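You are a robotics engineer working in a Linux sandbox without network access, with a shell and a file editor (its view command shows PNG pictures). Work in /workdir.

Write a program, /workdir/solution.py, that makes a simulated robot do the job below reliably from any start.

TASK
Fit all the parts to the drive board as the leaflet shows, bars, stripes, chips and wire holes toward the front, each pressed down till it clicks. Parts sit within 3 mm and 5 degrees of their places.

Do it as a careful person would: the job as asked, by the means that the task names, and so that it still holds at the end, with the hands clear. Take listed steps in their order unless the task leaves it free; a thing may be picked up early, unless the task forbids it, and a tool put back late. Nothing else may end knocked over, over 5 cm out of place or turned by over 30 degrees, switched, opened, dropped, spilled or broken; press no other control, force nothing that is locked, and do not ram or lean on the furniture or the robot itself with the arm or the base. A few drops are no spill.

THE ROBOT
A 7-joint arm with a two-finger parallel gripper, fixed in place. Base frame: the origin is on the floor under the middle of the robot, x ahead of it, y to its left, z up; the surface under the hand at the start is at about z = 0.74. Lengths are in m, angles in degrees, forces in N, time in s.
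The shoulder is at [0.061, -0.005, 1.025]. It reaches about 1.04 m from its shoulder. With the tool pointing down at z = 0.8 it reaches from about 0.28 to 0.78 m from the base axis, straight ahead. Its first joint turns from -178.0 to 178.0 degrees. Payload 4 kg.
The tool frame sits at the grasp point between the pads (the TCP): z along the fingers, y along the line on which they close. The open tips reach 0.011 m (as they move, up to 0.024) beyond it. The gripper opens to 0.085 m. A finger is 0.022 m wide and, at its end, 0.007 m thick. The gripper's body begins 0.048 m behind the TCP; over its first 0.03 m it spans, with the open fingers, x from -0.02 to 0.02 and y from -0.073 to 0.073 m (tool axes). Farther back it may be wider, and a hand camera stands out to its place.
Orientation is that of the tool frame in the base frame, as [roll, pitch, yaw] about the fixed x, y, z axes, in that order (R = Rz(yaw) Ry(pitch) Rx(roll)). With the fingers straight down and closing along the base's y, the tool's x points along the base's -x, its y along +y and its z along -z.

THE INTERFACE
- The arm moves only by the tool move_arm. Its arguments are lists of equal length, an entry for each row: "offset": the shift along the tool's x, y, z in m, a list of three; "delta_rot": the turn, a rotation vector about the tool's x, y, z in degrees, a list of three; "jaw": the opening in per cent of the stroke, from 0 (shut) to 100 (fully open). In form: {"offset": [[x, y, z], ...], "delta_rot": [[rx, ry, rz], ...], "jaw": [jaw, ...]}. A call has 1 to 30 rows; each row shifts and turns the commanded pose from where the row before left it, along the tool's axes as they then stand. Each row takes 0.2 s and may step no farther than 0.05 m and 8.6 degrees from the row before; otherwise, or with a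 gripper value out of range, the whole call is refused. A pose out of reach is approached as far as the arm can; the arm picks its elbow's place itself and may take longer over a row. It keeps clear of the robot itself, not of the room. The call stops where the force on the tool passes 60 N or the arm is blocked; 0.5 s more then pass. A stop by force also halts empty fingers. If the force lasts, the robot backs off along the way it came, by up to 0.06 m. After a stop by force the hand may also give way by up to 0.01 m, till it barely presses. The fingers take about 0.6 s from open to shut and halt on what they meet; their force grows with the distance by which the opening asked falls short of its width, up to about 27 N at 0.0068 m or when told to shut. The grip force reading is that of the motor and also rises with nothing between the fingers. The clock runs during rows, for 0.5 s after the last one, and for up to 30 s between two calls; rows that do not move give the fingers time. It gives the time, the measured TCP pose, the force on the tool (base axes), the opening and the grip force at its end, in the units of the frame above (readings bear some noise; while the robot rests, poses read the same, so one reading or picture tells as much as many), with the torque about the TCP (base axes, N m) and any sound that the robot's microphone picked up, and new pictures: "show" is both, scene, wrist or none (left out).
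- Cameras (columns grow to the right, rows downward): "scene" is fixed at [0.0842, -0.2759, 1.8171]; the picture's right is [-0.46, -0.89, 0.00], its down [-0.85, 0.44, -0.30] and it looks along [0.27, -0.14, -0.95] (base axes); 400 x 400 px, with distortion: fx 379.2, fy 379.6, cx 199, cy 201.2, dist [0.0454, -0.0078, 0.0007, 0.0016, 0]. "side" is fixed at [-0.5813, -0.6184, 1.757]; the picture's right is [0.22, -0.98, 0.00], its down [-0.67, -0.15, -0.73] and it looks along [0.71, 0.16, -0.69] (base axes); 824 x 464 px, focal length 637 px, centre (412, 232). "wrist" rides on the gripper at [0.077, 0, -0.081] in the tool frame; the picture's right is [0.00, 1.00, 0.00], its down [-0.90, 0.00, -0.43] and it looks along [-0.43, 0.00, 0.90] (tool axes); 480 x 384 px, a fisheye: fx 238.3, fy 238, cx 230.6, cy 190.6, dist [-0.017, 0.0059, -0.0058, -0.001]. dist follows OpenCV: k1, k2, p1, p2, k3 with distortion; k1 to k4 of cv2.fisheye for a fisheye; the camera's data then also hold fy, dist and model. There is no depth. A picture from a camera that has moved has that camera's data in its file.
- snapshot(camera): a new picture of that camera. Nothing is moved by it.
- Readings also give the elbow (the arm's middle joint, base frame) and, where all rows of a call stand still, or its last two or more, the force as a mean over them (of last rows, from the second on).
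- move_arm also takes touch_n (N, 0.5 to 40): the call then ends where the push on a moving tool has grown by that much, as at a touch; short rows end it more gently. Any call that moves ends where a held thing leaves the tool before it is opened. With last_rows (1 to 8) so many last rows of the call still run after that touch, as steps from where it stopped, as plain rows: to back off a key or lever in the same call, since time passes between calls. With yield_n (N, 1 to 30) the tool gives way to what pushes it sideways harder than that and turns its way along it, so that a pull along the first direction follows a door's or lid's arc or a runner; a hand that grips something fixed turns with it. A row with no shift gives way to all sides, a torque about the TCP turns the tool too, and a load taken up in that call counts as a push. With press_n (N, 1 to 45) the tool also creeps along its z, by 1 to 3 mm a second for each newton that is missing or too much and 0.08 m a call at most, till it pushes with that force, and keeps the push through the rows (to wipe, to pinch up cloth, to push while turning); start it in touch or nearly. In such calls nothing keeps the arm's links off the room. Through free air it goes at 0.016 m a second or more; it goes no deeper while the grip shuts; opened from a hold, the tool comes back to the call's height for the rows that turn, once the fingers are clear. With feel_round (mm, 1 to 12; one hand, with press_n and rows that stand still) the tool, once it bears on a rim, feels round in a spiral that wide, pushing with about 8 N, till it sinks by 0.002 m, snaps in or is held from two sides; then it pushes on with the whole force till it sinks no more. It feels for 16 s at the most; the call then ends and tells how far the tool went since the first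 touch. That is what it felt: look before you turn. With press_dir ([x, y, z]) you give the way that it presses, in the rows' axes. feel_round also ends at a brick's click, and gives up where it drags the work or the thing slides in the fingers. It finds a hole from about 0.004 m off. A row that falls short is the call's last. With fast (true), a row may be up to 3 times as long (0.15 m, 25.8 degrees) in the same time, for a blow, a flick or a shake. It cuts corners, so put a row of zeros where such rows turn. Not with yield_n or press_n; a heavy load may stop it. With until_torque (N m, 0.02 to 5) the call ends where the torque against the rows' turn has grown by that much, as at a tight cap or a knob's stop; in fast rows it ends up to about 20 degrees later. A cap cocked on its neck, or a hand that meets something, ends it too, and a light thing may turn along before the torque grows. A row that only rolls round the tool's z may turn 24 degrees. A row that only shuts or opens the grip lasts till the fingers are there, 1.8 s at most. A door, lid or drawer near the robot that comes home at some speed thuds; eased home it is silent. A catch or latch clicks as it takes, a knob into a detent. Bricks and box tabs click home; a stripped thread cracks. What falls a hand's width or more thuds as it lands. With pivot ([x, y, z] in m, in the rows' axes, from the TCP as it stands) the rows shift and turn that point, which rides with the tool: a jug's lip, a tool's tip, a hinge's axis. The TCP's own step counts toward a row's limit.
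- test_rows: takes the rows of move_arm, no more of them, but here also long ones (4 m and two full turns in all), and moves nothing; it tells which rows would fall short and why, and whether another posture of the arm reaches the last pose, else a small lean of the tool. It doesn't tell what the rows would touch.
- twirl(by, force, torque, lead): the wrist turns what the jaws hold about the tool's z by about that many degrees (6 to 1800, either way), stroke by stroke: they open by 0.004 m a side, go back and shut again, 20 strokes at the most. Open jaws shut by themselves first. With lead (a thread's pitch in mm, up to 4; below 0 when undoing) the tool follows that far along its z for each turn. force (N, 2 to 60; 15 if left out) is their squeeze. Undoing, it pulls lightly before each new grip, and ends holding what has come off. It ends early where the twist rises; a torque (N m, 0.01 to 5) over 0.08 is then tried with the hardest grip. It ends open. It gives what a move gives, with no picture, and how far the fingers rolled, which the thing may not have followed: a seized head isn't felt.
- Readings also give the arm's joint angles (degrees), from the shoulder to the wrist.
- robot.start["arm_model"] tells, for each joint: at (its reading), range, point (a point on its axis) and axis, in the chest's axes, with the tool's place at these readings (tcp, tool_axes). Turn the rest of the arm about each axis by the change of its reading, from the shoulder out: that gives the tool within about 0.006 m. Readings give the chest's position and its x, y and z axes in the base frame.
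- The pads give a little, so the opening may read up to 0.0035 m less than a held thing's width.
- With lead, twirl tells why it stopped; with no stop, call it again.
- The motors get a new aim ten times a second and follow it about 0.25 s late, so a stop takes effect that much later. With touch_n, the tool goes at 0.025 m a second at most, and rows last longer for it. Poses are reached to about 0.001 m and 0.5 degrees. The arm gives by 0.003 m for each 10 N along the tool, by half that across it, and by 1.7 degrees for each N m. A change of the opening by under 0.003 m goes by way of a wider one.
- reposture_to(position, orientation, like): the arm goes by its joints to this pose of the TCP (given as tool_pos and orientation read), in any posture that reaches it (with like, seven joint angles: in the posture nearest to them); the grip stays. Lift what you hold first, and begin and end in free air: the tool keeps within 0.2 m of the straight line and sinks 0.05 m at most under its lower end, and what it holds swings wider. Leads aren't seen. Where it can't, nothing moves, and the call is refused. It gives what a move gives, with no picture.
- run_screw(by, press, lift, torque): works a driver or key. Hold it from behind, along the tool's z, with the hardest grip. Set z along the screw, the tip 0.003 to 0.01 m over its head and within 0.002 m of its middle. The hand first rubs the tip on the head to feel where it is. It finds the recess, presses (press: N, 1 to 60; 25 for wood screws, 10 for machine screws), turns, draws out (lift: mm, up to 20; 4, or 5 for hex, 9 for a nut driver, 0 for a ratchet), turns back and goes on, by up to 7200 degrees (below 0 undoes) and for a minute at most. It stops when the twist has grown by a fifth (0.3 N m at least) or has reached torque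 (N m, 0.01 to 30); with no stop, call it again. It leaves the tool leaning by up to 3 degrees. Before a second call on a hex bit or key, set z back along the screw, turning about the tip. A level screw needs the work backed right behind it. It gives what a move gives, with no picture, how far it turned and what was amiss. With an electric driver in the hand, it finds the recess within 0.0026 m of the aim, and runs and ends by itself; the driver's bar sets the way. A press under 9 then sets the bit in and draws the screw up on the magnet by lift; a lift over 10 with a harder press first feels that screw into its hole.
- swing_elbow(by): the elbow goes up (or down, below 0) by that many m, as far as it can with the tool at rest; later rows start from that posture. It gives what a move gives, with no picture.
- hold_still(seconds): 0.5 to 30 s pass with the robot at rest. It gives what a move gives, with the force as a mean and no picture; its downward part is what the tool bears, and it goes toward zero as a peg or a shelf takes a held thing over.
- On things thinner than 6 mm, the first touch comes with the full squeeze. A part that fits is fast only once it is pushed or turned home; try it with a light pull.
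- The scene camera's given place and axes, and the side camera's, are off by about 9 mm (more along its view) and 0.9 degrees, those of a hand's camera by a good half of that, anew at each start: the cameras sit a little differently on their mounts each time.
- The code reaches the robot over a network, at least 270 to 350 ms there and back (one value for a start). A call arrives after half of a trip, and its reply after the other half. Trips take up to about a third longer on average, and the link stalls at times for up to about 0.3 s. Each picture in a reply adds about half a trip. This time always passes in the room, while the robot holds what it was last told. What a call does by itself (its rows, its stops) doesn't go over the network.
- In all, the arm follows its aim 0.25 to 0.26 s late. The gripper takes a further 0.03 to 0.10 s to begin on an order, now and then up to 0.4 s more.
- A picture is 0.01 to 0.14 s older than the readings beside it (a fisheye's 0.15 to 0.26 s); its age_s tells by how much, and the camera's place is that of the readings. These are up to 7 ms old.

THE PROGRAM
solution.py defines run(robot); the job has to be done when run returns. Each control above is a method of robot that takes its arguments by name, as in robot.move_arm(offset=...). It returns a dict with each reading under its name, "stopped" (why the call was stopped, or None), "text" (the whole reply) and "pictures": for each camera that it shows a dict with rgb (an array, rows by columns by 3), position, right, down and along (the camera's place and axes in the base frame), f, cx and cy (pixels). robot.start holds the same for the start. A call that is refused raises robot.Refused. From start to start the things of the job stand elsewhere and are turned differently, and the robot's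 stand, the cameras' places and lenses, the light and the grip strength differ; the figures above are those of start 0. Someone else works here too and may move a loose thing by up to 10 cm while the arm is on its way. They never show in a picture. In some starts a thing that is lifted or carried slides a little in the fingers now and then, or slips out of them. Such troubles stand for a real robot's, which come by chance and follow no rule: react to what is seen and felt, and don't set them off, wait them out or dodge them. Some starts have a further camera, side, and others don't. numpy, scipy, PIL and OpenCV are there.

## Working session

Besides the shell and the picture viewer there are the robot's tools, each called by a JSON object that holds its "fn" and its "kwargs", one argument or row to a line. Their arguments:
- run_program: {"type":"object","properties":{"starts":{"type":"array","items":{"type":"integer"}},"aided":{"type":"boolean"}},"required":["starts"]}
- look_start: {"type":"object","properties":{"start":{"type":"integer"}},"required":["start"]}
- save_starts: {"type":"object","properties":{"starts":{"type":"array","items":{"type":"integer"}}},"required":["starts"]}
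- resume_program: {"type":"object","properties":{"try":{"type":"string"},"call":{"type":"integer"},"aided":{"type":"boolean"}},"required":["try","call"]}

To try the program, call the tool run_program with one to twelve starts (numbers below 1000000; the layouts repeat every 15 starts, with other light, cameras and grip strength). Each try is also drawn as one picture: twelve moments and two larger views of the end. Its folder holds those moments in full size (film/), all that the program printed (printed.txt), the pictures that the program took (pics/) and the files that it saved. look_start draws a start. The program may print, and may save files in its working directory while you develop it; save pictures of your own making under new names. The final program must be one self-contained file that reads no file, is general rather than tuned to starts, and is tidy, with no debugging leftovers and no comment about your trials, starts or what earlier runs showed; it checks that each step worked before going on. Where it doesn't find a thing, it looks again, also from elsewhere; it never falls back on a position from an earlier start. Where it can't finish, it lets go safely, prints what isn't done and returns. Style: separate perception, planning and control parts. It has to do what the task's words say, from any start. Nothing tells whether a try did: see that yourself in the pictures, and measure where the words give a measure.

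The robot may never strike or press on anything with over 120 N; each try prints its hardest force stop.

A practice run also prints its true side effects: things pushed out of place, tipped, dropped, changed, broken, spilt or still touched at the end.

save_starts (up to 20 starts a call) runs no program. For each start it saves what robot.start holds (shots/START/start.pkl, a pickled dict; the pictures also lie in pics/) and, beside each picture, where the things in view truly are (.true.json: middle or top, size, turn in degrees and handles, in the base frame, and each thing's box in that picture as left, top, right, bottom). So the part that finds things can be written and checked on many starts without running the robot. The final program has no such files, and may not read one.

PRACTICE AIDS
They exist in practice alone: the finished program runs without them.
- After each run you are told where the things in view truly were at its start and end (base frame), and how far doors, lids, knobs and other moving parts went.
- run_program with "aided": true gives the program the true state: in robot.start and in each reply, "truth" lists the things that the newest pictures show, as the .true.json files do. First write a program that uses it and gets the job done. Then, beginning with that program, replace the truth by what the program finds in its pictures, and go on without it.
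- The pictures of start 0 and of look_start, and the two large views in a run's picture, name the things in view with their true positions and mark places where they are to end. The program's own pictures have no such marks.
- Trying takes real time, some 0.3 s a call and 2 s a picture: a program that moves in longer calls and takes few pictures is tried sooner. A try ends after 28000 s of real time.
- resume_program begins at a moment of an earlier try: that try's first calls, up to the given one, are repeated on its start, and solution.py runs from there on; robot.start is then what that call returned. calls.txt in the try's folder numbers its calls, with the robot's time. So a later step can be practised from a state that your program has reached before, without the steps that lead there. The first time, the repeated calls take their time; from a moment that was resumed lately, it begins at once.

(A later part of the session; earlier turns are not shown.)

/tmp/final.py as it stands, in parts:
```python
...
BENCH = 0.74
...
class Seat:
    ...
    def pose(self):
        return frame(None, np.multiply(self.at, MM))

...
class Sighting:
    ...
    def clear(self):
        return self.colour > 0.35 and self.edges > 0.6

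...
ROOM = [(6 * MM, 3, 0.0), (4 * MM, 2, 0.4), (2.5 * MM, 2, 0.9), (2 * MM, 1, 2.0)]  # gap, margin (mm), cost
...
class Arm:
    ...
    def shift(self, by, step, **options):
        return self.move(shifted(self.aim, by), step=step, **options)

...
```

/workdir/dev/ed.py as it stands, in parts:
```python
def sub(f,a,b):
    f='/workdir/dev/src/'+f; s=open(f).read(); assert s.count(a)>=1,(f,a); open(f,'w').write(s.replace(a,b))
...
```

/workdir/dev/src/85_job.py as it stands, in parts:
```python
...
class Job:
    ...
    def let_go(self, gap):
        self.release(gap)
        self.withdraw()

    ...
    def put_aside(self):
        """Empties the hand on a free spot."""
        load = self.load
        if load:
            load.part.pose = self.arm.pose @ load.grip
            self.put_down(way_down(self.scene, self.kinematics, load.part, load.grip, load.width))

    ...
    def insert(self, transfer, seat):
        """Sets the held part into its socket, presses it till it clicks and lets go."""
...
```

```bash
cd /workdir; sed -n 1700,2200p solution.py
```

```text
        rows = []
        for index in np.flatnonzero(better):
            (side, depth), width = self.PADS[index], level[:, index].sum()
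            origin = self.kind.hub + axes @ (side, level[0, index] - width / 2, depth - finger_reach(width))
            centre = self.kind.hub + axes[:, ::2] @ middle[:, index].mean(0)
            lever = abs(centre @ np.cross(axes[:, 1], Z)) / radius[index]
            rows += [(frame(axes * flip, origin), round(width, 3), weakness[index], lever) for flip in (1, (-1, -1, 1))]
        return rows


@functools.lru_cache
def firm_grasps(kind):
    """Grasps across two flat faces."""
    axes = turns(Z, np.arange(0, 180, 15)) @ X if kind is CAN else (X, Y)
    return Grasps(kind, [(closing, approach) for closing in axes
                         for approach in turns(closing, np.arange(0, 360, 7.5)) @ Z])


def rough_grasps(part):
    """Level pinches from all sides of the part as it lies."""
    back = part.pose[:3, :3].T
    return Grasps(part.kind, [(back @ closing, back @ approach) for closing in turns(Z, np.arange(0, 180, 7.5)) @ X
                              for approach in turns(closing, np.arange(-60, 61, 15)) @ -Z], rough=True)


def fingers_fit(terrain, tools, width, gap, margin):
    """Whether the fingers have room to come along the tool's axis with a gap to the part, and to close."""
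    closed, opened = hand_points(width)[0], hand_points(round(width + 2 * gap, 3))[0]
    fits = np.ones(len(tools), bool)
    for points in (closed[:16], closed, opened, opened - 0.012 * Z):
        fits[fits] = terrain.lowest(tools[fits], points, margin) > 0.9 * MM
    return fits


def room_costs(terrain, tools, width):
    """What the lack of room round the hand costs at each tool pose (infinity: none), and the gap to open by."""
    costs, gaps = np.full(len(tools), np.inf), np.zeros(len(tools))
    _, gripper, wrist = hand_points(round(width + 2 * ROOM[0][0], 3))
    index = np.arange(len(tools))
    for gap, margin, cost in ROOM:
        fits = fingers_fit(terrain, tools[index], width, gap, margin)
        clear = index[fits]
        clear = clear[terrain.lowest(tools[clear], wrist, 14) > 8 * MM]
        clear = clear[terrain.lowest(tools[clear], gripper, 6) > 5 * MM]
        costs[clear], gaps[clear] = cost, gap
        index = index[~fits]
    return costs, gaps


def grasp_costs(grasps, pose, terrain, kinematics):
    """What each grasp costs with the part at the pose (infinity: impossible), and the gap to open by."""
    costs, gaps = np.full(len(grasps.poses), np.inf), np.zeros(len(grasps.poses))
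    _, skew, down = (pose[2, :3] @ grasps.poses[:, :3, :3]).T
    lean = np.degrees(np.arccos(np.clip(-down, -1, 1)))
    index = np.flatnonzero((lean < STEEPEST_LEAN) & (np.abs(skew) < 0.8))
    _, first, family = np.unique(grasps.families[index], return_index=True, return_inverse=True)
    strain = np.full(len(costs), np.inf)
    tools = pose @ grasps.poses[index[first]]
    strain[index] = np.maximum(kinematics.strains(tools), kinematics.strains(frame(None, 0.06 * Z) @ tools))[family]
    for width in np.unique(grasps.widths[index]):
        index = np.flatnonzero(np.isfinite(strain) & (grasps.widths == width))
        costs[index], gaps[index] = room_costs(terrain, pose @ grasps.poses[index], width)
    return costs + 0.6 * strain + 0.7 * (lean / 60) ** 2 + 3 * skew ** 2, gaps


@dataclass
class Transfer:
    """One move of a part: the grasp (the tool in the part's frame), where it goes, and the gaps at both ends."""
    part: Sighting
    grasp: np.ndarray
    width: float
    rough: bool
    goal: np.ndarray
    final: bool
    pick_gap: float
    drop_gap: float
    cost: float


def cheaper(first, second):
    return second if second.cost < first.cost else first


def seat_poses(scene, seat):
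    pose = scene.board @ seat.pose
    return [pose, pose @ HALF_TURN] if seat.kind.symmetric else [pose]


def seat_error(scene, seat, pose):
    """How far a part's underside is beside and above its seat, and by how much the part is turned."""
    error = min((inverse(goal) @ pose for goal in seat_poses(scene, seat)), key=lambda each: -np.trace(each))
    return np.hypot(*error[:2, 3]), error[2, 3], apart(error, np.eye(4))[1]


def stands_in(scene, seat, pose):
    """Whether a part is the right way round and has its pins in the socket."""
    aside, above, angle = seat_error(scene, seat, pose)
    return aside < 3 * MM and -3 * MM < above < 0.8 * seat.kind.pin_length and angle < 20


def seat_covered(terrain, seat):
    """Whether something lies where the part's body is to go."""
    footprint = plane_grid(*(seat.kind.shape.high[:2] - MM), 2 * MM)
    return terrain.clearance(carry(terrain.board @ seat.pose, footprint)).min() < -5 * MM


def pressing_pose(scene, kinematics, top):
    """The easiest pose of the tool with the tips of the shut fingers on a point."""
    tools = np.array([frame(pointing_down(around), top + finger_reach(0) * Z) for around in range(0, 360, 15)])
    room = scene.terrain().lowest(frame(None, 8 * MM * Z) @ tools, np.vstack(hand_points(0)), 3)
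    return tools[np.argmin(np.minimum(kinematics.strains(tools), 50) - np.minimum(room, 5 * MM) / MM)]


def upright_grasp(part, kinematics):
    """The transfer, to nowhere, that takes a standing part from above with the finger tips on the ground."""
    body = part.kind.solids[0].corners
    width, ground = np.ptp(body[:, 1]), carry(part.pose, body)[:, 2].min()
    tools = [frame(pointing_down(heading(part.pose[:3, 0]) + around), (*part.middle[:2], ground + finger_reach(width)))
             for around in (0, 180)]
    grasp = inverse(part.pose) @ tools[kinematics.strains(tools).argmin()]
    return Transfer(part, grasp, width, False, part.pose, False, 4 * MM, 4 * MM, 0)


def squeezed(grip, grasp):
    """A part's pose in the tool's frame once the closing fingers have squared and centred it."""
    rotation = aligning(grip[:3, :3] @ grasp[:3, 1], Y) @ grip[:3, :3]
    return frame(rotation, carry(grip, grasp[:3, 3]) * (1, 0, 1) - rotation @ grasp[:3, 3])


def rocking_steps(terrain, tool, width):
    """The angles by which to rock the tool to the one side and the other, the roomier side first."""
    points = np.vstack(hand_points(round(width, 3))[1:])
    return sorted((4, -4), key=lambda angle: -terrain.lowest(rocked(tool, width, 7 * angle)[None], points, 6)[0])


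def rocked(tool, width, angle):
    """The tool tipped sideways over the outer edge of a finger tip."""
    edge = carry(tool, (0, np.sign(angle) * (width / 2 + 7.5 * MM), finger_reach(width)))
    return nudged(tool, np.r_[0, 0, 0, np.radians(angle) * tool[:3, 0]], edge)


def free_spot(scene, terrain, kinematics):
    """A place on the bare bench with room round it and within easy reach."""
    grid = carry(scene.board, plane_grid(*MAP_HALF, MAP_CELL))
    room = ndimage.distance_transform_edt(terrain.clearance(grid, 3) > -MM) * MAP_CELL
    room = np.minimum(room, ndimage.distance_transform_edt(scene.bare) * MAP_CELL + 0.06)
    reach = np.linalg.norm((grid - kinematics.shoulder)[..., :2], axis=-1)
    merit = np.minimum(room, 0.11) - 0.25 * np.abs(reach - 0.47)
    return grid[np.unravel_index(np.where(scene.bare, merit, -np.inf).argmax(), merit.shape)]


def perches(part, scene, terrain, kinematics, turned_over):
    """Poses in which the part can be put down to take it anew: as it lies, or also on its other sides."""
    kind = part.kind
    spot = free_spot(scene, terrain, kinematics)
    rotations = [part.pose[:3, :3]]
    if turned_over:
        rotations += [aligning(up, Z) for up, tipping in kind.rests
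                      if (tipping > 10 or up @ X > 0.99) and up @ Z > -0.5]
    poses = [settled(kind, frame(rotation, spot - rotation @ kind.hub), terrain) for rotation in rotations]
    poses = [pose for number, pose in enumerate(poses) if not number or pose[2, :3] @ poses[0][2, :3] < 0.999]
    if kind is CAN and turned_over:
        pockets = [carry(scene.trays[side], np.array([x, y, TRAY_TOP]) * MM) for side in scene.trays
                   for x, y, *size in TRAY_POCKETS[side] if 16 < min(size) and max(size) < 20]
        ring = 0.018 * turns(Z, np.arange(0, 360, 30)) @ X
        poses += [frame(None, pocket) for pocket in pockets if terrain.clearance(pocket + ring, 4).min() > -MM]
    return [nudged(pose, np.radians([0, 0, 0, 0, 0, yaw]), carry(pose, kind.hub))
            for pose in poses for yaw in range(0, 360, 30)]


class Planner:
    """Finds the first move of the cheapest way to bring a part to its seat."""

    def __init__(self, scene, kinematics, part, seat, failed=()):
        self.scene, self.kinematics, self.part, self.failed = scene, kinematics, part, failed
        self.terrain = scene.terrain(without=[part])
        self.grasps = firm_grasps(part.kind)
        self.seats = seat_poses(scene, seat)
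        costs, self.seat_gaps = self.table(self.grasps, self.seats)
        lean = np.arccos(np.clip(-self.grasps.poses[:, 2, 2], -1, 1))
        self.seat_costs = costs + 0.5 * self.grasps.levers ** 2 + lean ** 2
        if seat_covered(self.terrain, seat):
            self.seat_costs[:] = np.inf

    def table(self, grasps, poses):
        """The costs and the gaps, with a row for each pose of the part and a column for each grasp."""
        return np.stack([np.float32(grasp_costs(grasps, pose, self.terrain, self.kinematics)) for pose in poses], 1)

    def cheapest(self, grasps, goals, costs, gaps, final):
        picks, pick_gaps = grasp_costs(grasps, self.part.pose, self.terrain, self.kinematics)
        for tool in self.failed:
            picks += 2 * (np.einsum("nij,ij->n", (self.part.pose @ grasps.poses)[:, :3, :3], tool[:3, :3]) > 2.9)
        totals = picks + grasps.weaknesses + costs
        goal, index = np.unravel_index(totals.argmin(), totals.shape)
        return Transfer(self.part, grasps.poses[index], grasps.widths[index], grasps.rough, goals[goal], final,
                        pick_gaps[index], gaps[goal, index], totals[goal, index])

    def direct(self):
        return self.cheapest(self.grasps, self.seats, self.seat_costs, self.seat_gaps, True)

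    def by_perch(self):
        goals = perches(self.part, self.scene, self.terrain, self.kinematics, turned_over=True)
        places, gaps = self.table(self.grasps, goals)
        ahead = self.seat_costs.min(0)
        for _ in range(3):
            self.onward = REGRASP_COST + (places + self.grasps.weaknesses + ahead).min(1, keepdims=True)
            ahead = np.minimum(ahead, (places + self.onward).min(0))
        return self.cheapest(self.grasps, goals, places + self.onward, gaps, False)

    def by_pinch(self):
        grasps = rough_grasps(self.part)
        goals = perches(self.part, self.scene, self.terrain, self.kinematics, turned_over=False)
        places, gaps = self.table(grasps, goals)
        return self.cheapest(grasps, goals, places + self.onward[:len(goals)] + PINCH_COST, gaps, False)

    def aside(self):
        """The best transfer to the free spot, wherever the part is to go later."""
        self.onward = np.zeros((12, 1))
        goals = perches(self.part, self.scene, self.terrain, self.kinematics, turned_over=False)
        transfer = self.cheapest(self.grasps, goals, *self.table(self.grasps, goals), False)
        return transfer if transfer.cost < PINCH_COST + 4 else cheaper(transfer, self.by_pinch())

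    def best(self):
        """The best transfer; its cost is infinite if there is none."""
        transfer = self.direct()
        if transfer.cost > REGRASP_COST + 3:
            transfer = cheaper(transfer, self.by_perch())
            if transfer.cost > self.onward.min() + PINCH_COST + 2:
                transfer = cheaper(transfer, self.by_pinch())
        return transfer


def obstacle(scene, kinematics, part, seat):
    """The loose part that is best moved to get at this part or at its seat, or None."""
    places = np.array([part.middle, (scene.board @ seat.pose)[:3, 3]])
    others = {other: np.linalg.norm(places - other.middle, axis=1).min() for other in scene.loose if other is not part}
    movable = [other for other in sorted(others, key=others.get)[:4]
               if others[other] < 0.13 and np.isfinite(Planner(scene, kinematics, other, seat).aside().cost)]
    for other in movable:
        without = dataclasses.replace(scene, loose=[each for each in scene.loose if each is not other])
        if np.isfinite(Planner(without, kinematics, part, seat).best().cost):
            return other
    return movable[0] if movable else None


def way_down(scene, kinematics, part, grip, width):
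    """The transfer that puts a held part on the free spot with the least trouble."""
    terrain = scene.terrain()
    goals = np.array(perches(part, scene, terrain, kinematics, turned_over=True))
    tools = goals @ inverse(grip)
    lack = [np.maximum(MM - terrain.lowest(tools, points, 5), 0) for points in hand_points(round(width, 3))]
    costs = np.minimum(kinematics.strains(tools), 50) + sum(lack) / MM + 3 * (1 + tools[:, 2, 2])
    return Transfer(part, inverse(grip), width, True, goals[costs.argmin()], False, 0, ROOM[0][0], costs.min())


# =============================================================================
# Planning: routes and viewpoints
# =============================================================================

HEADROOM = 0.018


def raised(path, terrain, points):
    """The path lifted, without dips, till the points that ride with the tool pass well over the terrain."""
    heights = ndimage.maximum_filter1d(path[:, 2, 3] + np.maximum(HEADROOM - terrain.lowest(path, points, 20), 0), 5)
    path = path.copy()
    path[:, 2, 3] = np.minimum(np.maximum.accumulate(heights), np.maximum.accumulate(heights[::-1])[::-1])
    return path[::2]


def routes(kinematics, start, joints, goal, terrain, points):
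    """Paths that rise, cross over and come down to the goal, the easiest first."""
    def effort(path):
        return 0.005 * len(path) + path[:, 2, 3].max() + 0.3 * np.isinf(kinematics.strains(path)).mean()

    twist = kinematics.twist(joints, kinematics.posture(goal, joints))
    for roll in (twist, twist - np.copysign(360, twist)):
        paths = [raised(kinematics.arc(start, goal, roll, inward), terrain, points) for inward in (0, 0.08, 0.18)]
        yield from ([path[0], *path, path[-1], goal] for path in sorted(paths, key=effort))


def steep_viewpoints(kinematics, camera, point, side):
    """Easy tool poses from which the hand camera, turned to a side, looks down on a point."""
    rotations = [pointing_down(heading(point - kinematics.shoulder) + side, pitch) for pitch in (10, 0, 20, -10)]
    poses = [frame(each, point - each @ (camera[:3, 3] + 0.19 * camera[:3, 2])) for each in rotations]
    return [pose for pose, strain in zip(poses, kinematics.strains(poses)) if strain < 2]


def viewpoints(kinematics, camera, point, distance, things, terrain, tool, earlier, side):
    """Tool poses from which the hand camera looks at a point, the best first.

    Sights from the given side, and those that differ from the earlier views, are preferred.
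    """
    outward = heading(point - kinematics.shoulder)
    rotations = [pointing_down(outward + yaw, pitch) for yaw in range(-150, 151, 30) for pitch in range(-20, 61, 10)]
    poses = np.array([frame(rotation, point - rotation @ (camera[:3, 3] + distance * farther * camera[:3, 2]))
                      for farther in (1, 1.25, 1.6, 2) for rotation in rotations])
    eyes = (poses @ camera)[:, :3, 3]
    sights = unit(eyes - point)
    costs = 0.5 * kinematics.strains(poses) + 2.5 * np.log(np.linalg.norm(eyes - point, axis=1) / distance)
    costs += [apart(pose, tool)[1] / 150 for pose in poses] + 1.5 * np.abs(sights[:, 2] - (0.8 if earlier else 0.93))
    costs -= 3 * np.clip(sights @ side, 0, 0.7)
    costs[terrain.lowest(poses, np.vstack(hand_points(STROKE)), 20) < HEADROOM] = np.inf
    for view in earlier:
        costs += 3 * np.maximum(0.9 - np.linalg.norm(sights - unit(view.eye - point), axis=1), 0)
    cloud = point + 0.012 * sphere_points(8) * (1, 1, 0.3)
    hidden = [shape.blocks(carry(inverse(pose), cloud), sights[:, None] @ pose[:3, :3]) for shape, pose in things]
    costs += 4 * np.any(hidden, 0).mean(1)
    return [poses[index] for index in np.argsort(costs)[:6] if np.isfinite(costs[index])]


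# =============================================================================
# Control: the arm
# =============================================================================

class Arm:
    """The robot's controls in terms of poses in the base frame.

    The aim is the commanded pose, and the bias is the twist by which the tool has lately come to rest off it.
    """

    def __init__(self, robot):
        self.robot = robot
        self.kinematics = Kinematics(robot.start)
        self.jaw = STROKE
        self.clicked, self.pops = False, []
        self.note(robot.start)
        self.aim, self.bias = self.pose, np.zeros(6)

    def note(self, reply):
        self.reply = reply
        self.pose = frame(Rotation.from_euler("xyz", reply["orientation"], degrees=True).as_matrix(),
                          reply["tool_pos"])
        self.joints = np.array(reply["joint angles"])
        self.opening = max(reply["grip_width"], 0.0)
        self.force = np.array(reply.get("mean force", reply["force"]))
        self.stopped = reply["stopped"]
        sounds = " ".join(line for line in reply["text"].splitlines() if line.startswith("heard"))
        for sound in re.findall("snap|click|pop", sounds):
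            self.clicked = sound != "pop"
            if not self.clicked:
                self.pops.append(self.pose[:3, 3])

    def settle(self, aim, trust=1.0):
        """Takes a pose for the commanded one, and learns from how far the tool rests off it."""
        miss = np.r_[(self.pose - aim)[:3, 3], np.radians(rotvec(self.pose[:3, :3] @ aim[:3, :3].T))]
        self.aim, self.bias = aim, trust * miss + (1 - trust) * self.bias

    def near(self, pose):
        distance, angle = apart(pose, self.pose)
        return distance < 0.01 and angle < 5

    def rows(self, path, step, swing=8.0):
        """Rows that lead the commanded pose through the poses of the path."""
        offsets, rotations, pose = [], [], self.aim
        for goal in path:
            distance, angle = apart(pose, goal)
            count = int(max(distance / step, angle / swing)) + 1
            for following in [between(pose, goal, (row + 1) / count) for row in range(count)]:
                change = inverse(pose) @ following
                offsets.append(change[:3, 3].tolist())
                rotations.append(rotvec(change[:3, :3]).tolist())
                pose = following
        return offsets, rotations

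    def send(self, offsets, rotations, **options):
        """Runs rows; False if the arm was stopped or fell short."""
        for first in range(0, len(offsets), 30):
            chunk = slice(first, first + 30)
            self.note(self.robot.move_arm(offset=offsets[chunk], delta_rot=rotations[chunk],
                                          jaw=[100 * self.jaw / STROKE] * len(offsets[chunk]), **options))
            if self.stopped or "out of reach" in self.reply["text"]:
                return False
        return True

    def rest(self, rows, **options):
        still = [[0, 0, 0]] * rows
        if not self.send(still, still, **options):
            self.settle(self.pose)

    def move(self, *path, step=0.04, **options):
        """Moves through the poses; False if the arm was stopped or didn't get there."""
        start, goal = self.aim, path[-1]
        if self.send(*self.rows(path, step), **options):
            if not self.near(goal):
                self.rest(3)
            if self.near(goal):
                self.settle(goal, np.clip(apart(start, goal)[0] / 0.03, 0.6, 1))
            else:
                self.settle(self.pose)
            return True
        if "row's line" in self.reply["text"]:
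            line = (goal - start)[:3, 3]
            share = (self.pose - start)[:3, 3] @ line / (line @ line + 1e-12)
            self.settle(between(start, goal, np.clip(share, 0, 1)))
        else:
            self.settle(self.pose)
        return not self.stopped and self.near(goal)

    def steer(self, goal, step, **options):
        """A short straight move that allows for the bias."""
        return self.move(nudged(goal, -self.bias, goal[:3, 3]), step=step, **options)

    def shift(self, by, step, **options):
        return self.move(shifted(self.aim, by), step=step, **options)

    def press(self, newtons, **options):
        """Pushes straight down with a force."""
        self.rest(3, press_n=newtons, press_dir=(-self.aim[2, :3]).tolist(), **options)
        self.settle(self.pose)

    def press_till_click(self, newtons):
        """Pushes down, and gives way to the side load that makes a part bind."""
        for _ in range(4):
            if not self.clicked:
                self.press(newtons)
            aside = self.force * (1, 1, 0)
            if self.clicked or np.linalg.norm(aside) < 1.5:
                break
            self.shift(aside * 0.22 * MM, 0.002)

    def relax(self):
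        """Backs off till the tool barely presses."""
        for _ in range(4):
            self.rest(2)
            if self.force[2] < 2.0:
                break
            self.shift(self.force * (0.15, 0.15, 0.42) * MM, 0.004)
            self.settle(self.pose)

    def raise_elbow(self):
        self.note(self.robot.swing_elbow(by=0.3))

    def can_follow(self, path):
        offsets, rotations = self.rows(path[:-3:1 + len(path) // 24] + path[-3:], step=1.0, swing=90.0)
        try:
            reply = self.robot.test_rows(offset=offsets, delta_rot=rotations, jaw=[100] * len(offsets))
        except self.robot.Refused:
            return False
        return "would fall short" not in reply

    def set_jaw(self, opening):
        self.jaw = float(np.clip(opening, 0, STROKE))
        self.rest(3)

    def swing(self, pose, like):
        """Goes to the pose by the joints; False if that was refused or stopped."""
        angles = Rotation.from_matrix(pose[:3, :3]).as_euler("xyz", degrees=True)
        try:
            self.note(self.robot.reposture_to(position=pose[:3, 3].tolist(), orientation=angles.tolist(),
                                              like=like.tolist()))
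        except self.robot.Refused:
            return False
        self.settle(self.pose if self.stopped else pose)
        return not self.stopped

    def pictures(self, cameras):
        """New pictures, taken at rest."""
        self.rest(1, show=cameras)
        return self.reply["pictures"]

    def look(self):
        return View(self.pictures("wrist")["wrist"], self.pose, self.opening)


# =============================================================================
# Control: the job
# =============================================================================

CLOSE, WIDE, STANDOFF, TALLEST = 0.14, 0.27, 0.048, 0.048
TRIES_PER_PART = 14
HEAVIEST = 4.0  # newtons; a greater load means that the part is caught on something
THINNEST, WIDTH_TOLERANCE = 0.8 * MM, 3.6 * MM
SURVEYS = [(WIDE, [(0.4, -0.17), (0.2, -0.19), (0, -0.19), (-0.2, -0.19), (-0.4, -0.17),
                   (-0.38, 0.08), (-0.19, 0.09), (0, 0.09), (0.19, 0.09), (0.38, 0.08)]),
           (0.22, [(0.48, 0.17), (0.28, 0.2), (0.1, 0.02), (-0.1, 0.02), (-0.28, 0.2), (-0.48, 0.13), (-0.48, -0.08),
                   (-0.29, -0.05), (-0.3, -0.27), (0, -0.27), (0.3, -0.27), (0.29, -0.05), (0.48, -0.08)])]


class Setback(Exception):
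    """A step did not work out; the job looks again and goes on from what it then sees."""


class DeadEnd(Exception):
    """The job can't be finished."""


@dataclass
class Load:
    """The part in the hand, with its pose in the tool's frame and its width between the pads."""
    part: Sighting
    grip: np.ndarray
    width: float


class Job:
    def __init__(self, robot):
        self.robot, self.arm = robot, Arm(robot)
        self.kinematics = self.arm.kinematics
        self.camera = inverse(self.arm.pose) @ View(robot.start["pictures"]["wrist"]).given
        self.mount, self.gain = np.eye(4), np.ones(3)
```

```bash
cd /workdir; sed -n 2200,2690p solution.py
```

```text
        self.mount, self.gain = np.eye(4), np.ones(3)
        self.scene, self.load, self.failed_grasps = None, None, []

    # Moving and looking

    def skyline(self):
        """The terrain that the hand has to pass over; a part that is still missing may stand anywhere."""
        missing = len(self.scene.unseen()) > bool(self.load)
        return self.scene.terrain().at_least(TALLEST * missing)

    def follow(self, goal, onward=None, jaw=None):
        """Goes to the goal over everything known, and sets the jaw while high above it.

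        False if the arm's posture lets it not get there, or not onward.
        """
        arm = self.arm
        openings = [arm.opening] if jaw is None else np.linspace(arm.opening, jaw, 3)
        points = np.vstack([each for opening in openings for each in hand_points(round(opening, 3))])
        if self.load:
            points = np.vstack([points, carry(self.load.grip, self.load.part.kind.shape.corners)])
        for path in routes(self.kinematics, arm.aim, arm.joints, goal, self.skyline(), points):
            if arm.can_follow(path + [goal if onward is None else onward]):
                arrived = arm.move(*path[:-1])
                if arrived and jaw not in (None, arm.jaw):
                    arm.set_jaw(jaw)
                arrived = arrived and arm.move(goal, step=0.02)
                self.check_load()
                if arm.stopped:
                    raise Setback(f"the arm was stopped on its way ({arm.stopped})")
                return arrived
        return False

    def rise(self):
        """Brings the hand high over the bench, by whichever way the joints allow."""
        arm = self.arm
        if self.follow(self.kinematics.aloft(arm.aim)):
            return
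        for by in (0.1 * Z, -0.05 * arm.aim[:3, 2], (self.kinematics.aloft(arm.aim) - arm.aim)[:3, 3], 0.1 * Z):
            if arm.pose[2, 3] < BENCH + 0.2:
                arm.shift(by, 0.02, touch_n=6)
        self.check_load()
        if arm.pose[2, 3] < BENCH + 0.15:
            raise Setback("the arm can't rise")

    def unwind(self, goal):
        """Brings the arm, high over the bench, into the best posture for the goal."""
        kinematics, arm = self.kinematics, self.arm
        self.rise()
        best = kinematics.posture(goal, arm.joints)
        for pose in kinematics.turning_poses(goal, arm.aim):
            swung = arm.swing(pose, kinematics.posture(pose, best))
            self.check_load()
            if swung:
                break

    def travel(self, goal, onward=None, jaw=None):
        arm = self.arm
        if abs(arm.joints[2]) > 65:
            arm.raise_elbow()
        if (self.kinematics.twisted(arm.joints) and not self.load) or not self.follow(goal, onward, jaw):
            self.unwind(goal)
            if not self.follow(goal, onward, jaw):
                raise Setback("the arm finds no way to its goal")

    def check_load(self):
        if self.load and self.arm.opening < THINNEST:
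            load, self.load = self.load, None
            load.part.pose = self.arm.pose @ load.grip
            self.search(load.part)
            raise Setback(f"the {load.part.kind.name} slipped out of the fingers")

    def look(self):
        view = self.arm.look()
        view.pose, view.gain = view.given @ self.mount, self.gain
        balance(view, self.scene.board, self.scene.things())
        return view

    def look_at(self, point, distance, earlier=(), part=None, side=(0, 0, 0)):
        """A list with a picture of a point from a new side, which is empty if the camera can't get there."""
        things = self.scene.things(without=[part])
        for pose in viewpoints(self.kinematics, self.camera, point, distance, things, self.skyline(),
                               self.arm.aim, earlier, side)[:3]:
            with contextlib.suppress(Setback):
                self.travel(pose, jaw=STROKE)
                return [self.look()]
        return []

    def sweep(self, distance, places):
        return [view for x, y in places for view in self.look_at(carry(self.scene.board, (x, y, 0.02)), distance)]

    # Finding things

    def measure_board(self):
        """Measures the board and the hand camera's mount from near by; returns the views if that has worked."""
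        views = self.look_at(self.scene.board[:3, 3] + 0.03 * Z, 0.3)
        if not views:
            return []
        self.scene = Scene(locate_board(views[0], self.scene.board[:3, 3], 0.08)[0])
        for side, x in ((135, 0.07), (45, -0.07), (-45, 0.07), (-135, -0.07)):
            point = carry(self.scene.board, (x, 0, 0.03))
            for pose in steep_viewpoints(self.kinematics, self.camera, point, side)[:1]:
                with contextlib.suppress(Setback):
                    self.travel(pose)
                    views.append(self.look())
        board, mount, share = calibrate(views, self.scene.board, np.eye(4))
        if share < 0.6:
            return []
        self.scene, self.mount, self.camera = Scene(board), mount, self.camera @ mount
        return views

    def find_board(self):
        """Finds and measures the board; while no picture shows it well, the arm swings aside for new ones."""
        pictures = self.robot.start["pictures"]
        for bearing in (-70, 35, -80, 50, -20):
            board, likeness = spot_board(pictures)
            self.scene = Scene(board)
            views = self.measure_board() if likeness > 0.62 else []
            if views:
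                return views
            with contextlib.suppress(Setback):
                self.travel(frame(pointing_down(bearing), turn(Z, bearing) @ (0.45, 0, BENCH + 0.33)))
            pictures = self.arm.pictures("both")
        raise DeadEnd("the board is not to be found")

    def survey(self):
        views = self.find_board() + self.sweep(*SURVEYS[0])
        self.scene.map_furniture(views)
        self.gain = np.median([view.gain for view in views], 0)
        self.update_parts(views)
        if self.scene.unseen():
            self.update_parts(views + self.sweep(*SURVEYS[1]))

    def update_parts(self, views):
        """Forgets the parts that the views show to be gone, and adds those that were missing."""
        scene = self.scene
        for part in list(scene.loose):
            things = scene.things(without=[part])
            near = [view for view in views if np.linalg.norm(view.eye - part.middle) < 0.32]
            near = near and best_views(near, part.middle, things, 2)
            if near and not any(agreement(part.kind, part.pose, view, things).recognised for view in near):
                scene.loose.remove(part)
        missing = scene.unseen()
        if missing and views:
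            scene.loose += find_parts(missing, views, scene.things(), scene.terrain())

    def look_round(self, point):
        """Brings the knowledge of the parts near a point up to date."""
        views = []
        for _ in range(3):
            views += self.look_at(np.array([*point[:2], BENCH + 0.02]), 0.23, views)
        self.update_parts(views)

    def search(self, part):
        """Looks round the place where a part has gone missing."""
        if part in self.scene.loose:
            self.scene.loose.remove(part)
        self.look_round(part.middle)

    def candidates(self, kind):
        """The loose parts of a kind; the bench is searched, each time from nearer, if none is known."""
        for nearness, (distance, places) in itertools.product((1, 0.75), SURVEYS):
            if not self.scene.loose_of(kind):
                self.update_parts(self.sweep(nearness * distance, places))
        if not self.scene.loose_of(kind):
            raise DeadEnd(f"no {kind.name} is to be found")
        return self.scene.loose_of(kind)

    def refit(self, part, views):
        """Updates a part from close views, the newest last."""
        if not views:
            raise Setback(f"the camera can't get at the {part.kind.name}")
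        sighting = track(part, views, self.scene.things(without=[part]), self.scene.terrain(without=[part]))
        if sighting is None:
            self.search(part)
            raise Setback(f"the {part.kind.name} is not where it was")
        if sighting.recognised:
            vars(part).update(vars(sighting))
        return sighting

    def inspect(self, part):
        """Close views of a part, till its pose is beyond doubt."""
        views = []
        for _ in range(5):
            views += self.look_at(part.middle, CLOSE, views, part, part.telling_side * bool(views))
            if self.refit(part, views).certain and len(views) > 1:
                break
        return views

    # Taking a part

    def reach_for(self, transfer, views):
        """Brings the open fingers round the part, after a last look from just above it."""
        arm, part = self.arm, transfer.part
        planned = part.pose @ transfer.grasp
        self.failed_grasps.append(planned)
        self.travel(planned @ frame(None, -STANDOFF * Z), planned, min(transfer.width + 2 * transfer.pick_gap, STROKE))
        views.append(self.look())
        self.refit(part, views)
        tool = part.pose @ transfer.grasp
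        distance, angle = apart(planned, tool)
        if distance > 3 * MM or angle > 6:
            self.failed_grasps.pop()
            raise Setback(f"the {part.kind.name} lies otherwise than it seemed")
        arm.steer(tool @ frame(None, -0.036 * Z), 0.006)
        for depth, step in ((0.02, 0.005), (0.008, 0.004), (0, 0.002)):
            if not arm.steer(tool @ frame(None, -depth * Z), step, touch_n=3):
                break
        if apart(tool, arm.pose)[0] > 3.5 * MM:
            self.withdraw()
            self.look_round(part.middle)
            raise Setback(f"a finger touched something on the way to the {part.kind.name}")
        if arm.stopped:
            arm.shift(0.8 * MM * Z, 0.002)

    def grip(self, transfer, views):
        arm, part = self.arm, transfer.part
        self.reach_for(transfer, views)
        arm.set_jaw(0)
        misfit = not transfer.rough and abs(arm.opening - transfer.width) > WIDTH_TOLERANCE
        if misfit or arm.opening < max(0.4 * transfer.width, THINNEST):
            arm.set_jaw(max(arm.opening, transfer.width) + 2 * transfer.pick_gap)
            self.withdraw()
            raise Setback(f"the fingers missed the {part.kind.name}")
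        grip = squeezed(inverse(arm.pose) @ part.pose, transfer.grasp)
        self.scene.loose.remove(part)
        self.load = Load(part, grip, arm.opening if transfer.rough else transfer.width)

    def lift(self):
        """Raises the held part a little; False, with the part lowered again, if something hangs on it."""
        arm = self.arm
        arm.shift(0.008 * Z, 0.004)
        arm.rest(3)
        free = arm.force[2] > -HEAVIEST
        arm.shift((0.008 if free else -0.008) * Z, 0.004)
        arm.pops.clear()
        self.check_load()
        return free

    def work_loose(self, part):
        """Frees a part whose pins stick in a tray, by rocking it over one finger tip and then over the other."""
        arm, views = self.arm, self.inspect(part)
        if abs(part.pose[2, 2]) < 0.9:
            return
        transfer = upright_grasp(part, self.kinematics)
        self.grip(transfer, views)
        upright = arm.aim
        for angle in rocking_steps(self.scene.terrain(), upright, transfer.width):
            arm.press(8)
            for _ in range(7):
                arm.move(rocked(arm.aim, transfer.width, angle), step=0.003)
                arm.press(10)
            arm.relax()
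            if self.lift():
                return
            arm.move(upright, step=0.003)
        self.let_go(transfer.pick_gap)

    def pick(self, transfer, views):
        self.grip(transfer, views)
        if not self.lift():
            self.let_go(transfer.pick_gap)
            self.work_loose(transfer.part)
            raise Setback(f"the {transfer.part.kind.name} was stuck")

    def withdraw(self):
        self.arm.shift(-0.03 * self.arm.aim[:3, 2], 0.01)

    def look_at_load(self):
        """Measures the part's place in the fingers anew, and returns the picture."""
        load, view = self.load, self.look()
        self.check_load()
        pose, share = locate_held(view, load.part.kind, view.tool @ load.grip, self.scene.things())
        if share > 0.45:
            load.grip = inverse(view.tool) @ pose
        return view

    # Putting a part down

    def release(self, gap):
        """Opens the fingers; the part is then a loose one."""
        load, self.load = self.load, None
        self.arm.relax()
        load.part.pose = self.arm.pose @ load.grip
        self.scene.loose.append(load.part)
        self.arm.set_jaw(self.arm.opening + 2 * gap)

    def let_go(self, gap):
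        self.release(gap)
        self.withdraw()

    def put_down(self, transfer):
        arm, load = self.arm, self.load
        tool = transfer.goal @ inverse(load.grip)
        self.travel(shifted(tool, 0.03 * Z), tool)
        if not transfer.rough:
            self.look_at_load()
        tool = transfer.goal @ inverse(load.grip)
        for height, step in ((0.016, 0.005), (0.004, 0.004), (-0.008, 0.0012)):
            if not arm.steer(shifted(tool, height * Z), step, touch_n=2):
                break
        self.check_load()
        if arm.pose[2, 3] > tool[2, 3] + 0.012 and not transfer.rough:
            arm.shift(0.02 * Z, 0.006)
            self.scene.avoid(transfer.goal[:3, 3])
            raise Setback(f"something lies where the {load.part.kind.name} was to be put down")
        self.let_go(transfer.drop_gap)
        self.failed_grasps.clear()

    def put_aside(self):
        """Empties the hand on a free spot."""
        load = self.load
        if load:
            load.part.pose = self.arm.pose @ load.grip
            self.put_down(way_down(self.scene, self.kinematics, load.part, load.grip, load.width))

    # Fitting a part

    def line_up(self, transfer, seat, twist):
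        """Brings the pins just over their holes; returns the tool's pose at the seat, and the gap to open by."""
        arm, load, kind = self.arm, self.load, seat.kind
        planned = transfer.goal @ inverse(load.grip)
        self.travel(shifted(planned, (kind.pin_length + 0.016) * Z), planned)
        view = self.look_at_load()
        if abs(arm.opening - load.width) > WIDTH_TOLERANCE:
            raise Setback(f"the {kind.name} has turned in the fingers")
        things = [*self.scene.parts(), (kind.shape, view.tool @ load.grip)]
        board = board_as_seen(view, self.scene.board, things)
        tool = board @ inverse(self.scene.board) @ transfer.goal @ frame(turn(Z, twist)) @ inverse(load.grip)
        gap = transfer.drop_gap
        distance, angle = apart(transfer.goal @ transfer.grasp, tool)
        if distance > 4 * MM or angle > 6 + abs(twist):
            (cost,), (gap,) = room_costs(self.scene.terrain(), tool[None], load.width)
            if np.isinf(cost + self.kinematics.strains([tool])[0]):
                raise Setback(f"the {kind.name} has slid too far in the fingers")
        for height in (0.009, 0.003):
            if not arm.steer(shifted(tool, (kind.pin_length + height) * Z), 0.004, touch_n=4):
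                break
        if arm.pose[2, 3] > tool[2, 3] + kind.pin_length + 0.006:
            arm.shift(0.015 * Z, 0.006)
            self.put_aside()
            self.look_round(tool[:3, 3])
            raise Setback(f"something is in the way of the {kind.name}")
        return tool, gap

    def insert(self, transfer, seat):
        """Sets the held part into its socket, presses it till it clicks and lets go."""
        arm, kind = self.arm, seat.kind
        for spiral, twist in ((3, 0), (5, 7), (6, -7)):
            tool, gap = self.line_up(transfer, seat, twist if kind is CAN else 0)
            arm.clicked = False
            arm.steer(tool, 0.0015, touch_n=4)
            touch = arm.pose[2, 3]
            if not arm.clicked:
                arm.press(18, feel_round=spiral)
            self.check_load()
            sunk = arm.pose[2, 3] < max(tool[2, 3] + 0.5 * kind.pin_length, touch - 0.6 * kind.pin_length)
            aside = np.hypot(*(arm.pose - tool)[:2, 3])
            if sunk and aside < (spiral + 2) * MM:
                arm.press_till_click(22)
            if arm.clicked or (sunk and aside < 3 * MM):
                self.release(gap)
                arm.shift(0.03 * Z, 0.006)
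                if not arm.clicked:
                    arm.pops.clear()
                    raise Setback(f"the {kind.name} has not clicked")
                return
            arm.relax()
            arm.shift((touch + 0.006 - arm.pose[2, 3]) * Z, 0.006)
        raise Setback(f"the {kind.name} does not go into its socket")

    def press_home(self, seat):
        """Presses with the shut fingers on a part that stands in its socket; False if it doesn't click."""
        arm = self.arm
        top = carry(self.scene.board @ seat.pose, (0, 0, seat.kind.height))
        tool = pressing_pose(self.scene, self.kinematics, top)
        self.travel(shifted(tool, (seat.kind.pin_length + 0.012) * Z), tool, jaw=0)
        arm.clicked = False
        arm.steer(shifted(tool, (seat.kind.pin_length + 0.003) * Z), 0.004, touch_n=4)
        arm.steer(shifted(tool, -0.003 * Z), 0.002, touch_n=4)
        arm.press_till_click(22)
        arm.relax()
        arm.shift(0.025 * Z, 0.006)
        return arm.clicked

    def confirm(self, part, seat):
        """Counts a part that has clicked as fitted, unless pictures show beyond doubt that it sits wrongly."""
        scene = self.scene
        part.pose = min(seat_poses(scene, seat), key=lambda pose: apart(pose, part.pose)[1])
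        views = [self.look()]
        for looks_left in (3, 2, 1, 0):
            things, terrain = scene.things(without=[part]), scene.terrain(without=[part])
            seen = fit_part(part.kind, views, part.middle, things, terrain, part.pose)
            wrong = seen.certain and not stands_in(scene, seat, seen.pose)
            if not looks_left or not (wrong or (part.kind.reversible and not seen.certain)):
                break
            views += self.look_at(part.middle, CLOSE, views, part, seen.telling_side)
        if wrong:
            part.pose = seen.pose
            raise Setback(f"the {part.kind.name} sits wrongly")
        scene.loose.remove(part)
        scene.fitted.append(seat)

    def heed_pops(self):
        """Takes the fitted part that was nearest to each pop for a loose one again."""
        scene = self.scene
        while self.arm.pops:
            place = carry(inverse(scene.board), self.arm.pops.pop())
            if scene.fitted:
                seat = min(scene.fitted, key=lambda each: np.linalg.norm(each.pose[:3, 3] - place))
                scene.fitted.remove(seat)
                scene.loose.append(Sighting(seat.kind, scene.board @ seat.pose, 0, 0, 0))

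    # The job as a whole

    def planner(self, part, seat):
        return Planner(self.scene, self.kinematics, part, seat, self.failed_grasps)

    def choose(self, seat):
        """The loose part that stands in the seat's socket, or else the easiest one to bring there."""
        parts = self.candidates(seat.kind)
        parts = [part for part in parts if seat_error(self.scene, seat, part.pose)[0] < 0.01] or parts
        return parts[0] if len(parts) == 1 else min(parts, key=lambda part: self.planner(part, seat).best().cost)

    def advance(self, seat):
        """One step toward filling a seat: a press on a part that stands in it, or a move of one part."""
        self.put_aside()
        part = self.choose(seat)
        views = self.inspect(part)
        if stands_in(self.scene, seat, part.pose):
            if self.press_home(seat):
                return self.confirm(part, seat)
            views = self.inspect(part)
        transfer = self.planner(part, seat).best()
        if np.isinf(transfer.cost):
            other = obstacle(self.scene, self.kinematics, part, seat)
            if other is None:
                self.search(part)
                raise Setback(f"there is no way to take the {part.kind.name}")
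            views = self.inspect(other)
            transfer = self.planner(other, seat).aside()
            if np.isinf(transfer.cost):
                raise Setback(f"the {other.kind.name} can't be moved out of the way")
        self.pick(transfer, views)
        if transfer.final:
            self.insert(transfer, seat)
            self.confirm(part, seat)
        else:
            self.put_down(transfer)

    def fit(self, seat):
        """Brings a part into its seat, with as many moves and new tries as that takes, up to a limit."""
        self.failed_grasps.clear()
        for _ in range(TRIES_PER_PART):
            try:
                self.advance(seat)
            except (Setback, self.robot.Refused) as setback:
                print(f"Setback: {setback}.")
            if seat in self.scene.fitted:
                return
        raise DeadEnd(f"the {seat.kind.name} could not be fitted")

    def assemble(self):
        """Fills the seats in the leaflet's order, and again those whose part has come out."""
        for _ in range(2 * len(LEAFLET_ORDER)):
            for seat in self.scene.empty_seats()[:1]:
                self.fit(seat)
                self.heed_pops()

    def finish(self):
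        """Empties the hand and takes it clear."""
        for _ in range(3):
            with contextlib.suppress(Setback):
                self.put_aside()
                self.rise()
                return


def run(robot):
    job = Job(robot)
    try:
        job.survey()
        job.assemble()
    except (DeadEnd, Setback, robot.Refused) as reason:
        print(f"Stopped: {reason}.")
    finally:
        job.finish()
    missing = [seat.kind.name for seat in job.scene.empty_seats()]
    print(f"Not fitted: {', '.join(missing)}." if missing else "All parts are fitted.")
```

```bash
cd /workdir; cp -r dev/src /tmp/src_preD; python3 - <<'E'
import sys
sys.path.insert(0,'dev')
from ed import sub
sub('85_job.py','''        """Empties the hand and takes it clear."""
        for _ in range(3):
            with contextlib.suppress(Setback):
                self.put_aside()
''','''        """Empties the hand and takes it clear; a part that can't be put aside is lowered where it is."""
        for tries_left in (3, 2, 1, 0):
            with contextlib.suppress(Setback):
                if self.load and not tries_left:
                    self.arm.shift((BENCH - self.arm.pose[2, 3]) * Z, 0.004, touch_n=2)
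                    self.let_go(ROOM[0][0])
                self.put_aside()
''')
E
ls dev/src; tail -c 200 dev/src/20_catalogue.py | cat -A | tail -4; head -c 200 dev/src/30_views.py | cat -A | head -4; tail -c 100 dev/src/30_views.py | cat -A | tail -3; head -c 100 dev/src/35_board.py | cat -A | head -4; cat dev/final.py
```

```text
00_head.py
10_geometry.py
20_catalogue.py
30_views.py
35_board.py
40_colour.py
45_furniture.py
50_parts.py
55_scene.py
60_kinematics.py
70_grasps.py
75_routes.py
80_arm.py
85_job.py
* mirror, 13, 39),$
                   link(crank * mirror, elbow * mirror, 13, 27)]$
    solids += [box(64, 85, (-100, -59), "black"), rod(39, (-150, -70), "black", sides=12)]$
    return Shape(solids)$
$
# =============================================================================$
# Perception: pictures and edges$
# =============================================================================$
        moved += change$
        pose = nudged(pose, twists @ change, about)$
    return pose, found$
$
$
# =============================================================================$
# Perception: the "build the final solution.py (or another path) and lint it"
import sys, glob, ast, re, collections
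out = sys.argv[1] if len(sys.argv) > 1 else '/workdir/solution.py'
text = ''.join(open(f).read() for f in sorted(glob.glob('/workdir/dev/src/*.py')))
text = ''.join(l for l in text.splitlines(True) if not l.rstrip().endswith('# DEV'))
text = re.sub(r'\n{4,}', '\n\n\n', text)
open(out, 'w').write(text)
tree = ast.parse(text)
loads = collections.Counter(n.id for n in ast.walk(tree) if isinstance(n, ast.Name) and isinstance(n.ctx, ast.Load))
attrs = collections.Counter(n.attr for n in ast.walk(tree) if isinstance(n, ast.Attribute) and isinstance(n.ctx, ast.Load))
import builtins
top = set()
for n in tree.body:
    if isinstance(n, (ast.FunctionDef, ast.ClassDef)): top.add(n.name)
    elif isinstance(n, (ast.Import, ast.ImportFrom)): top |= {(a.asname or a.name) for a in n.names}
    elif isinstance(n, ast.Assign): top |= {m.id for t in n.targets for m in ast.walk(t) if isinstance(m, ast.Name)}
print('unused top', [t for t in top if not loads[t] and t != 'run'])
for c in [n for n in tree.body if isinstance(n, ast.ClassDef)]:
    names = [m.name for m in c.body if isinstance(m, ast.FunctionDef)] + [m.target.id for m in c.body if isinstance(m, ast.AnnAssign)]
    names += [m.attr for m in ast.walk(c) if isinstance(m, ast.Attribute) and isinstance(m.ctx, ast.Store)]
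    bad = {m for m in names if not attrs[m] and not m.startswith('__')}
    if bad: print('unused in', c.name, bad)
funcs = [n for n in tree.body if isinstance(n, ast.FunctionDef)] + [m for c in tree.body if isinstance(c, ast.ClassDef) for m in c.body if isinstance(m, ast.FunctionDef)]
for f in funcs:
    st = {n.id for n in ast.walk(f) if isinstance(n, ast.Name) and isinstance(n.ctx, ast.Store)} | {a.arg for a in ast.walk(f) if isinstance(a, ast.arg)} | {n.name for n in ast.walk(f) if isinstance(n, (ast.FunctionDef, ast.ExceptHandler)) and n is not f}
    ld = {n.id for n in ast.walk(f) if isinstance(n, ast.Name) and isinstance(n.ctx, ast.Load)} | {n.target.id for n in ast.walk(f) if isinstance(n, ast.AugAssign) and isinstance(n.target, ast.Name)}
    if st - ld - {'_', 'self', None}: print('unused local', f.name, st - ld - {'_', 'self', None})
    und = ld - st - top - set(dir(builtins))
    if und: print('UNDEFINED', f.name, und)
    if (st & top): print('shadows', f.name, st & top)
lines = text.splitlines()
print(len(lines), 'lines;', 'long:', [(i + 1, len(l)) for i, l in enumerate(lines) if len(l) > 120])
print([l for l in lines if re.search(r'trace|DEV|keep\(|open\(|pickle|TODO', l)])
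```

```bash
cd /workdir; sed -i '1i\\' dev/src/30_views.py; python3 dev/final.py | cut -c1-200; grep -n -B3 "^# =====" solution.py | grep -A1 -B1 -n "return Shape" | head; python3 -c "import solution" && echo ok; md5sum solution.py; cp solution.py /tmp/final_D.py; cp -r dev/src /tmp/src_roundD; rm -rf __pycache__
```

```text
unused top []
2691 lines; long: []
['    error = min((inverse(goal) @ pose for goal in seat_poses(scene, seat)), key=lambda each: -np.trace(each))']
14---
15:492-    return Shape(solids)
16-493-
ok
f16e51eb5ed9a1f04e9f6d393fdcf6e1  solution.py
```

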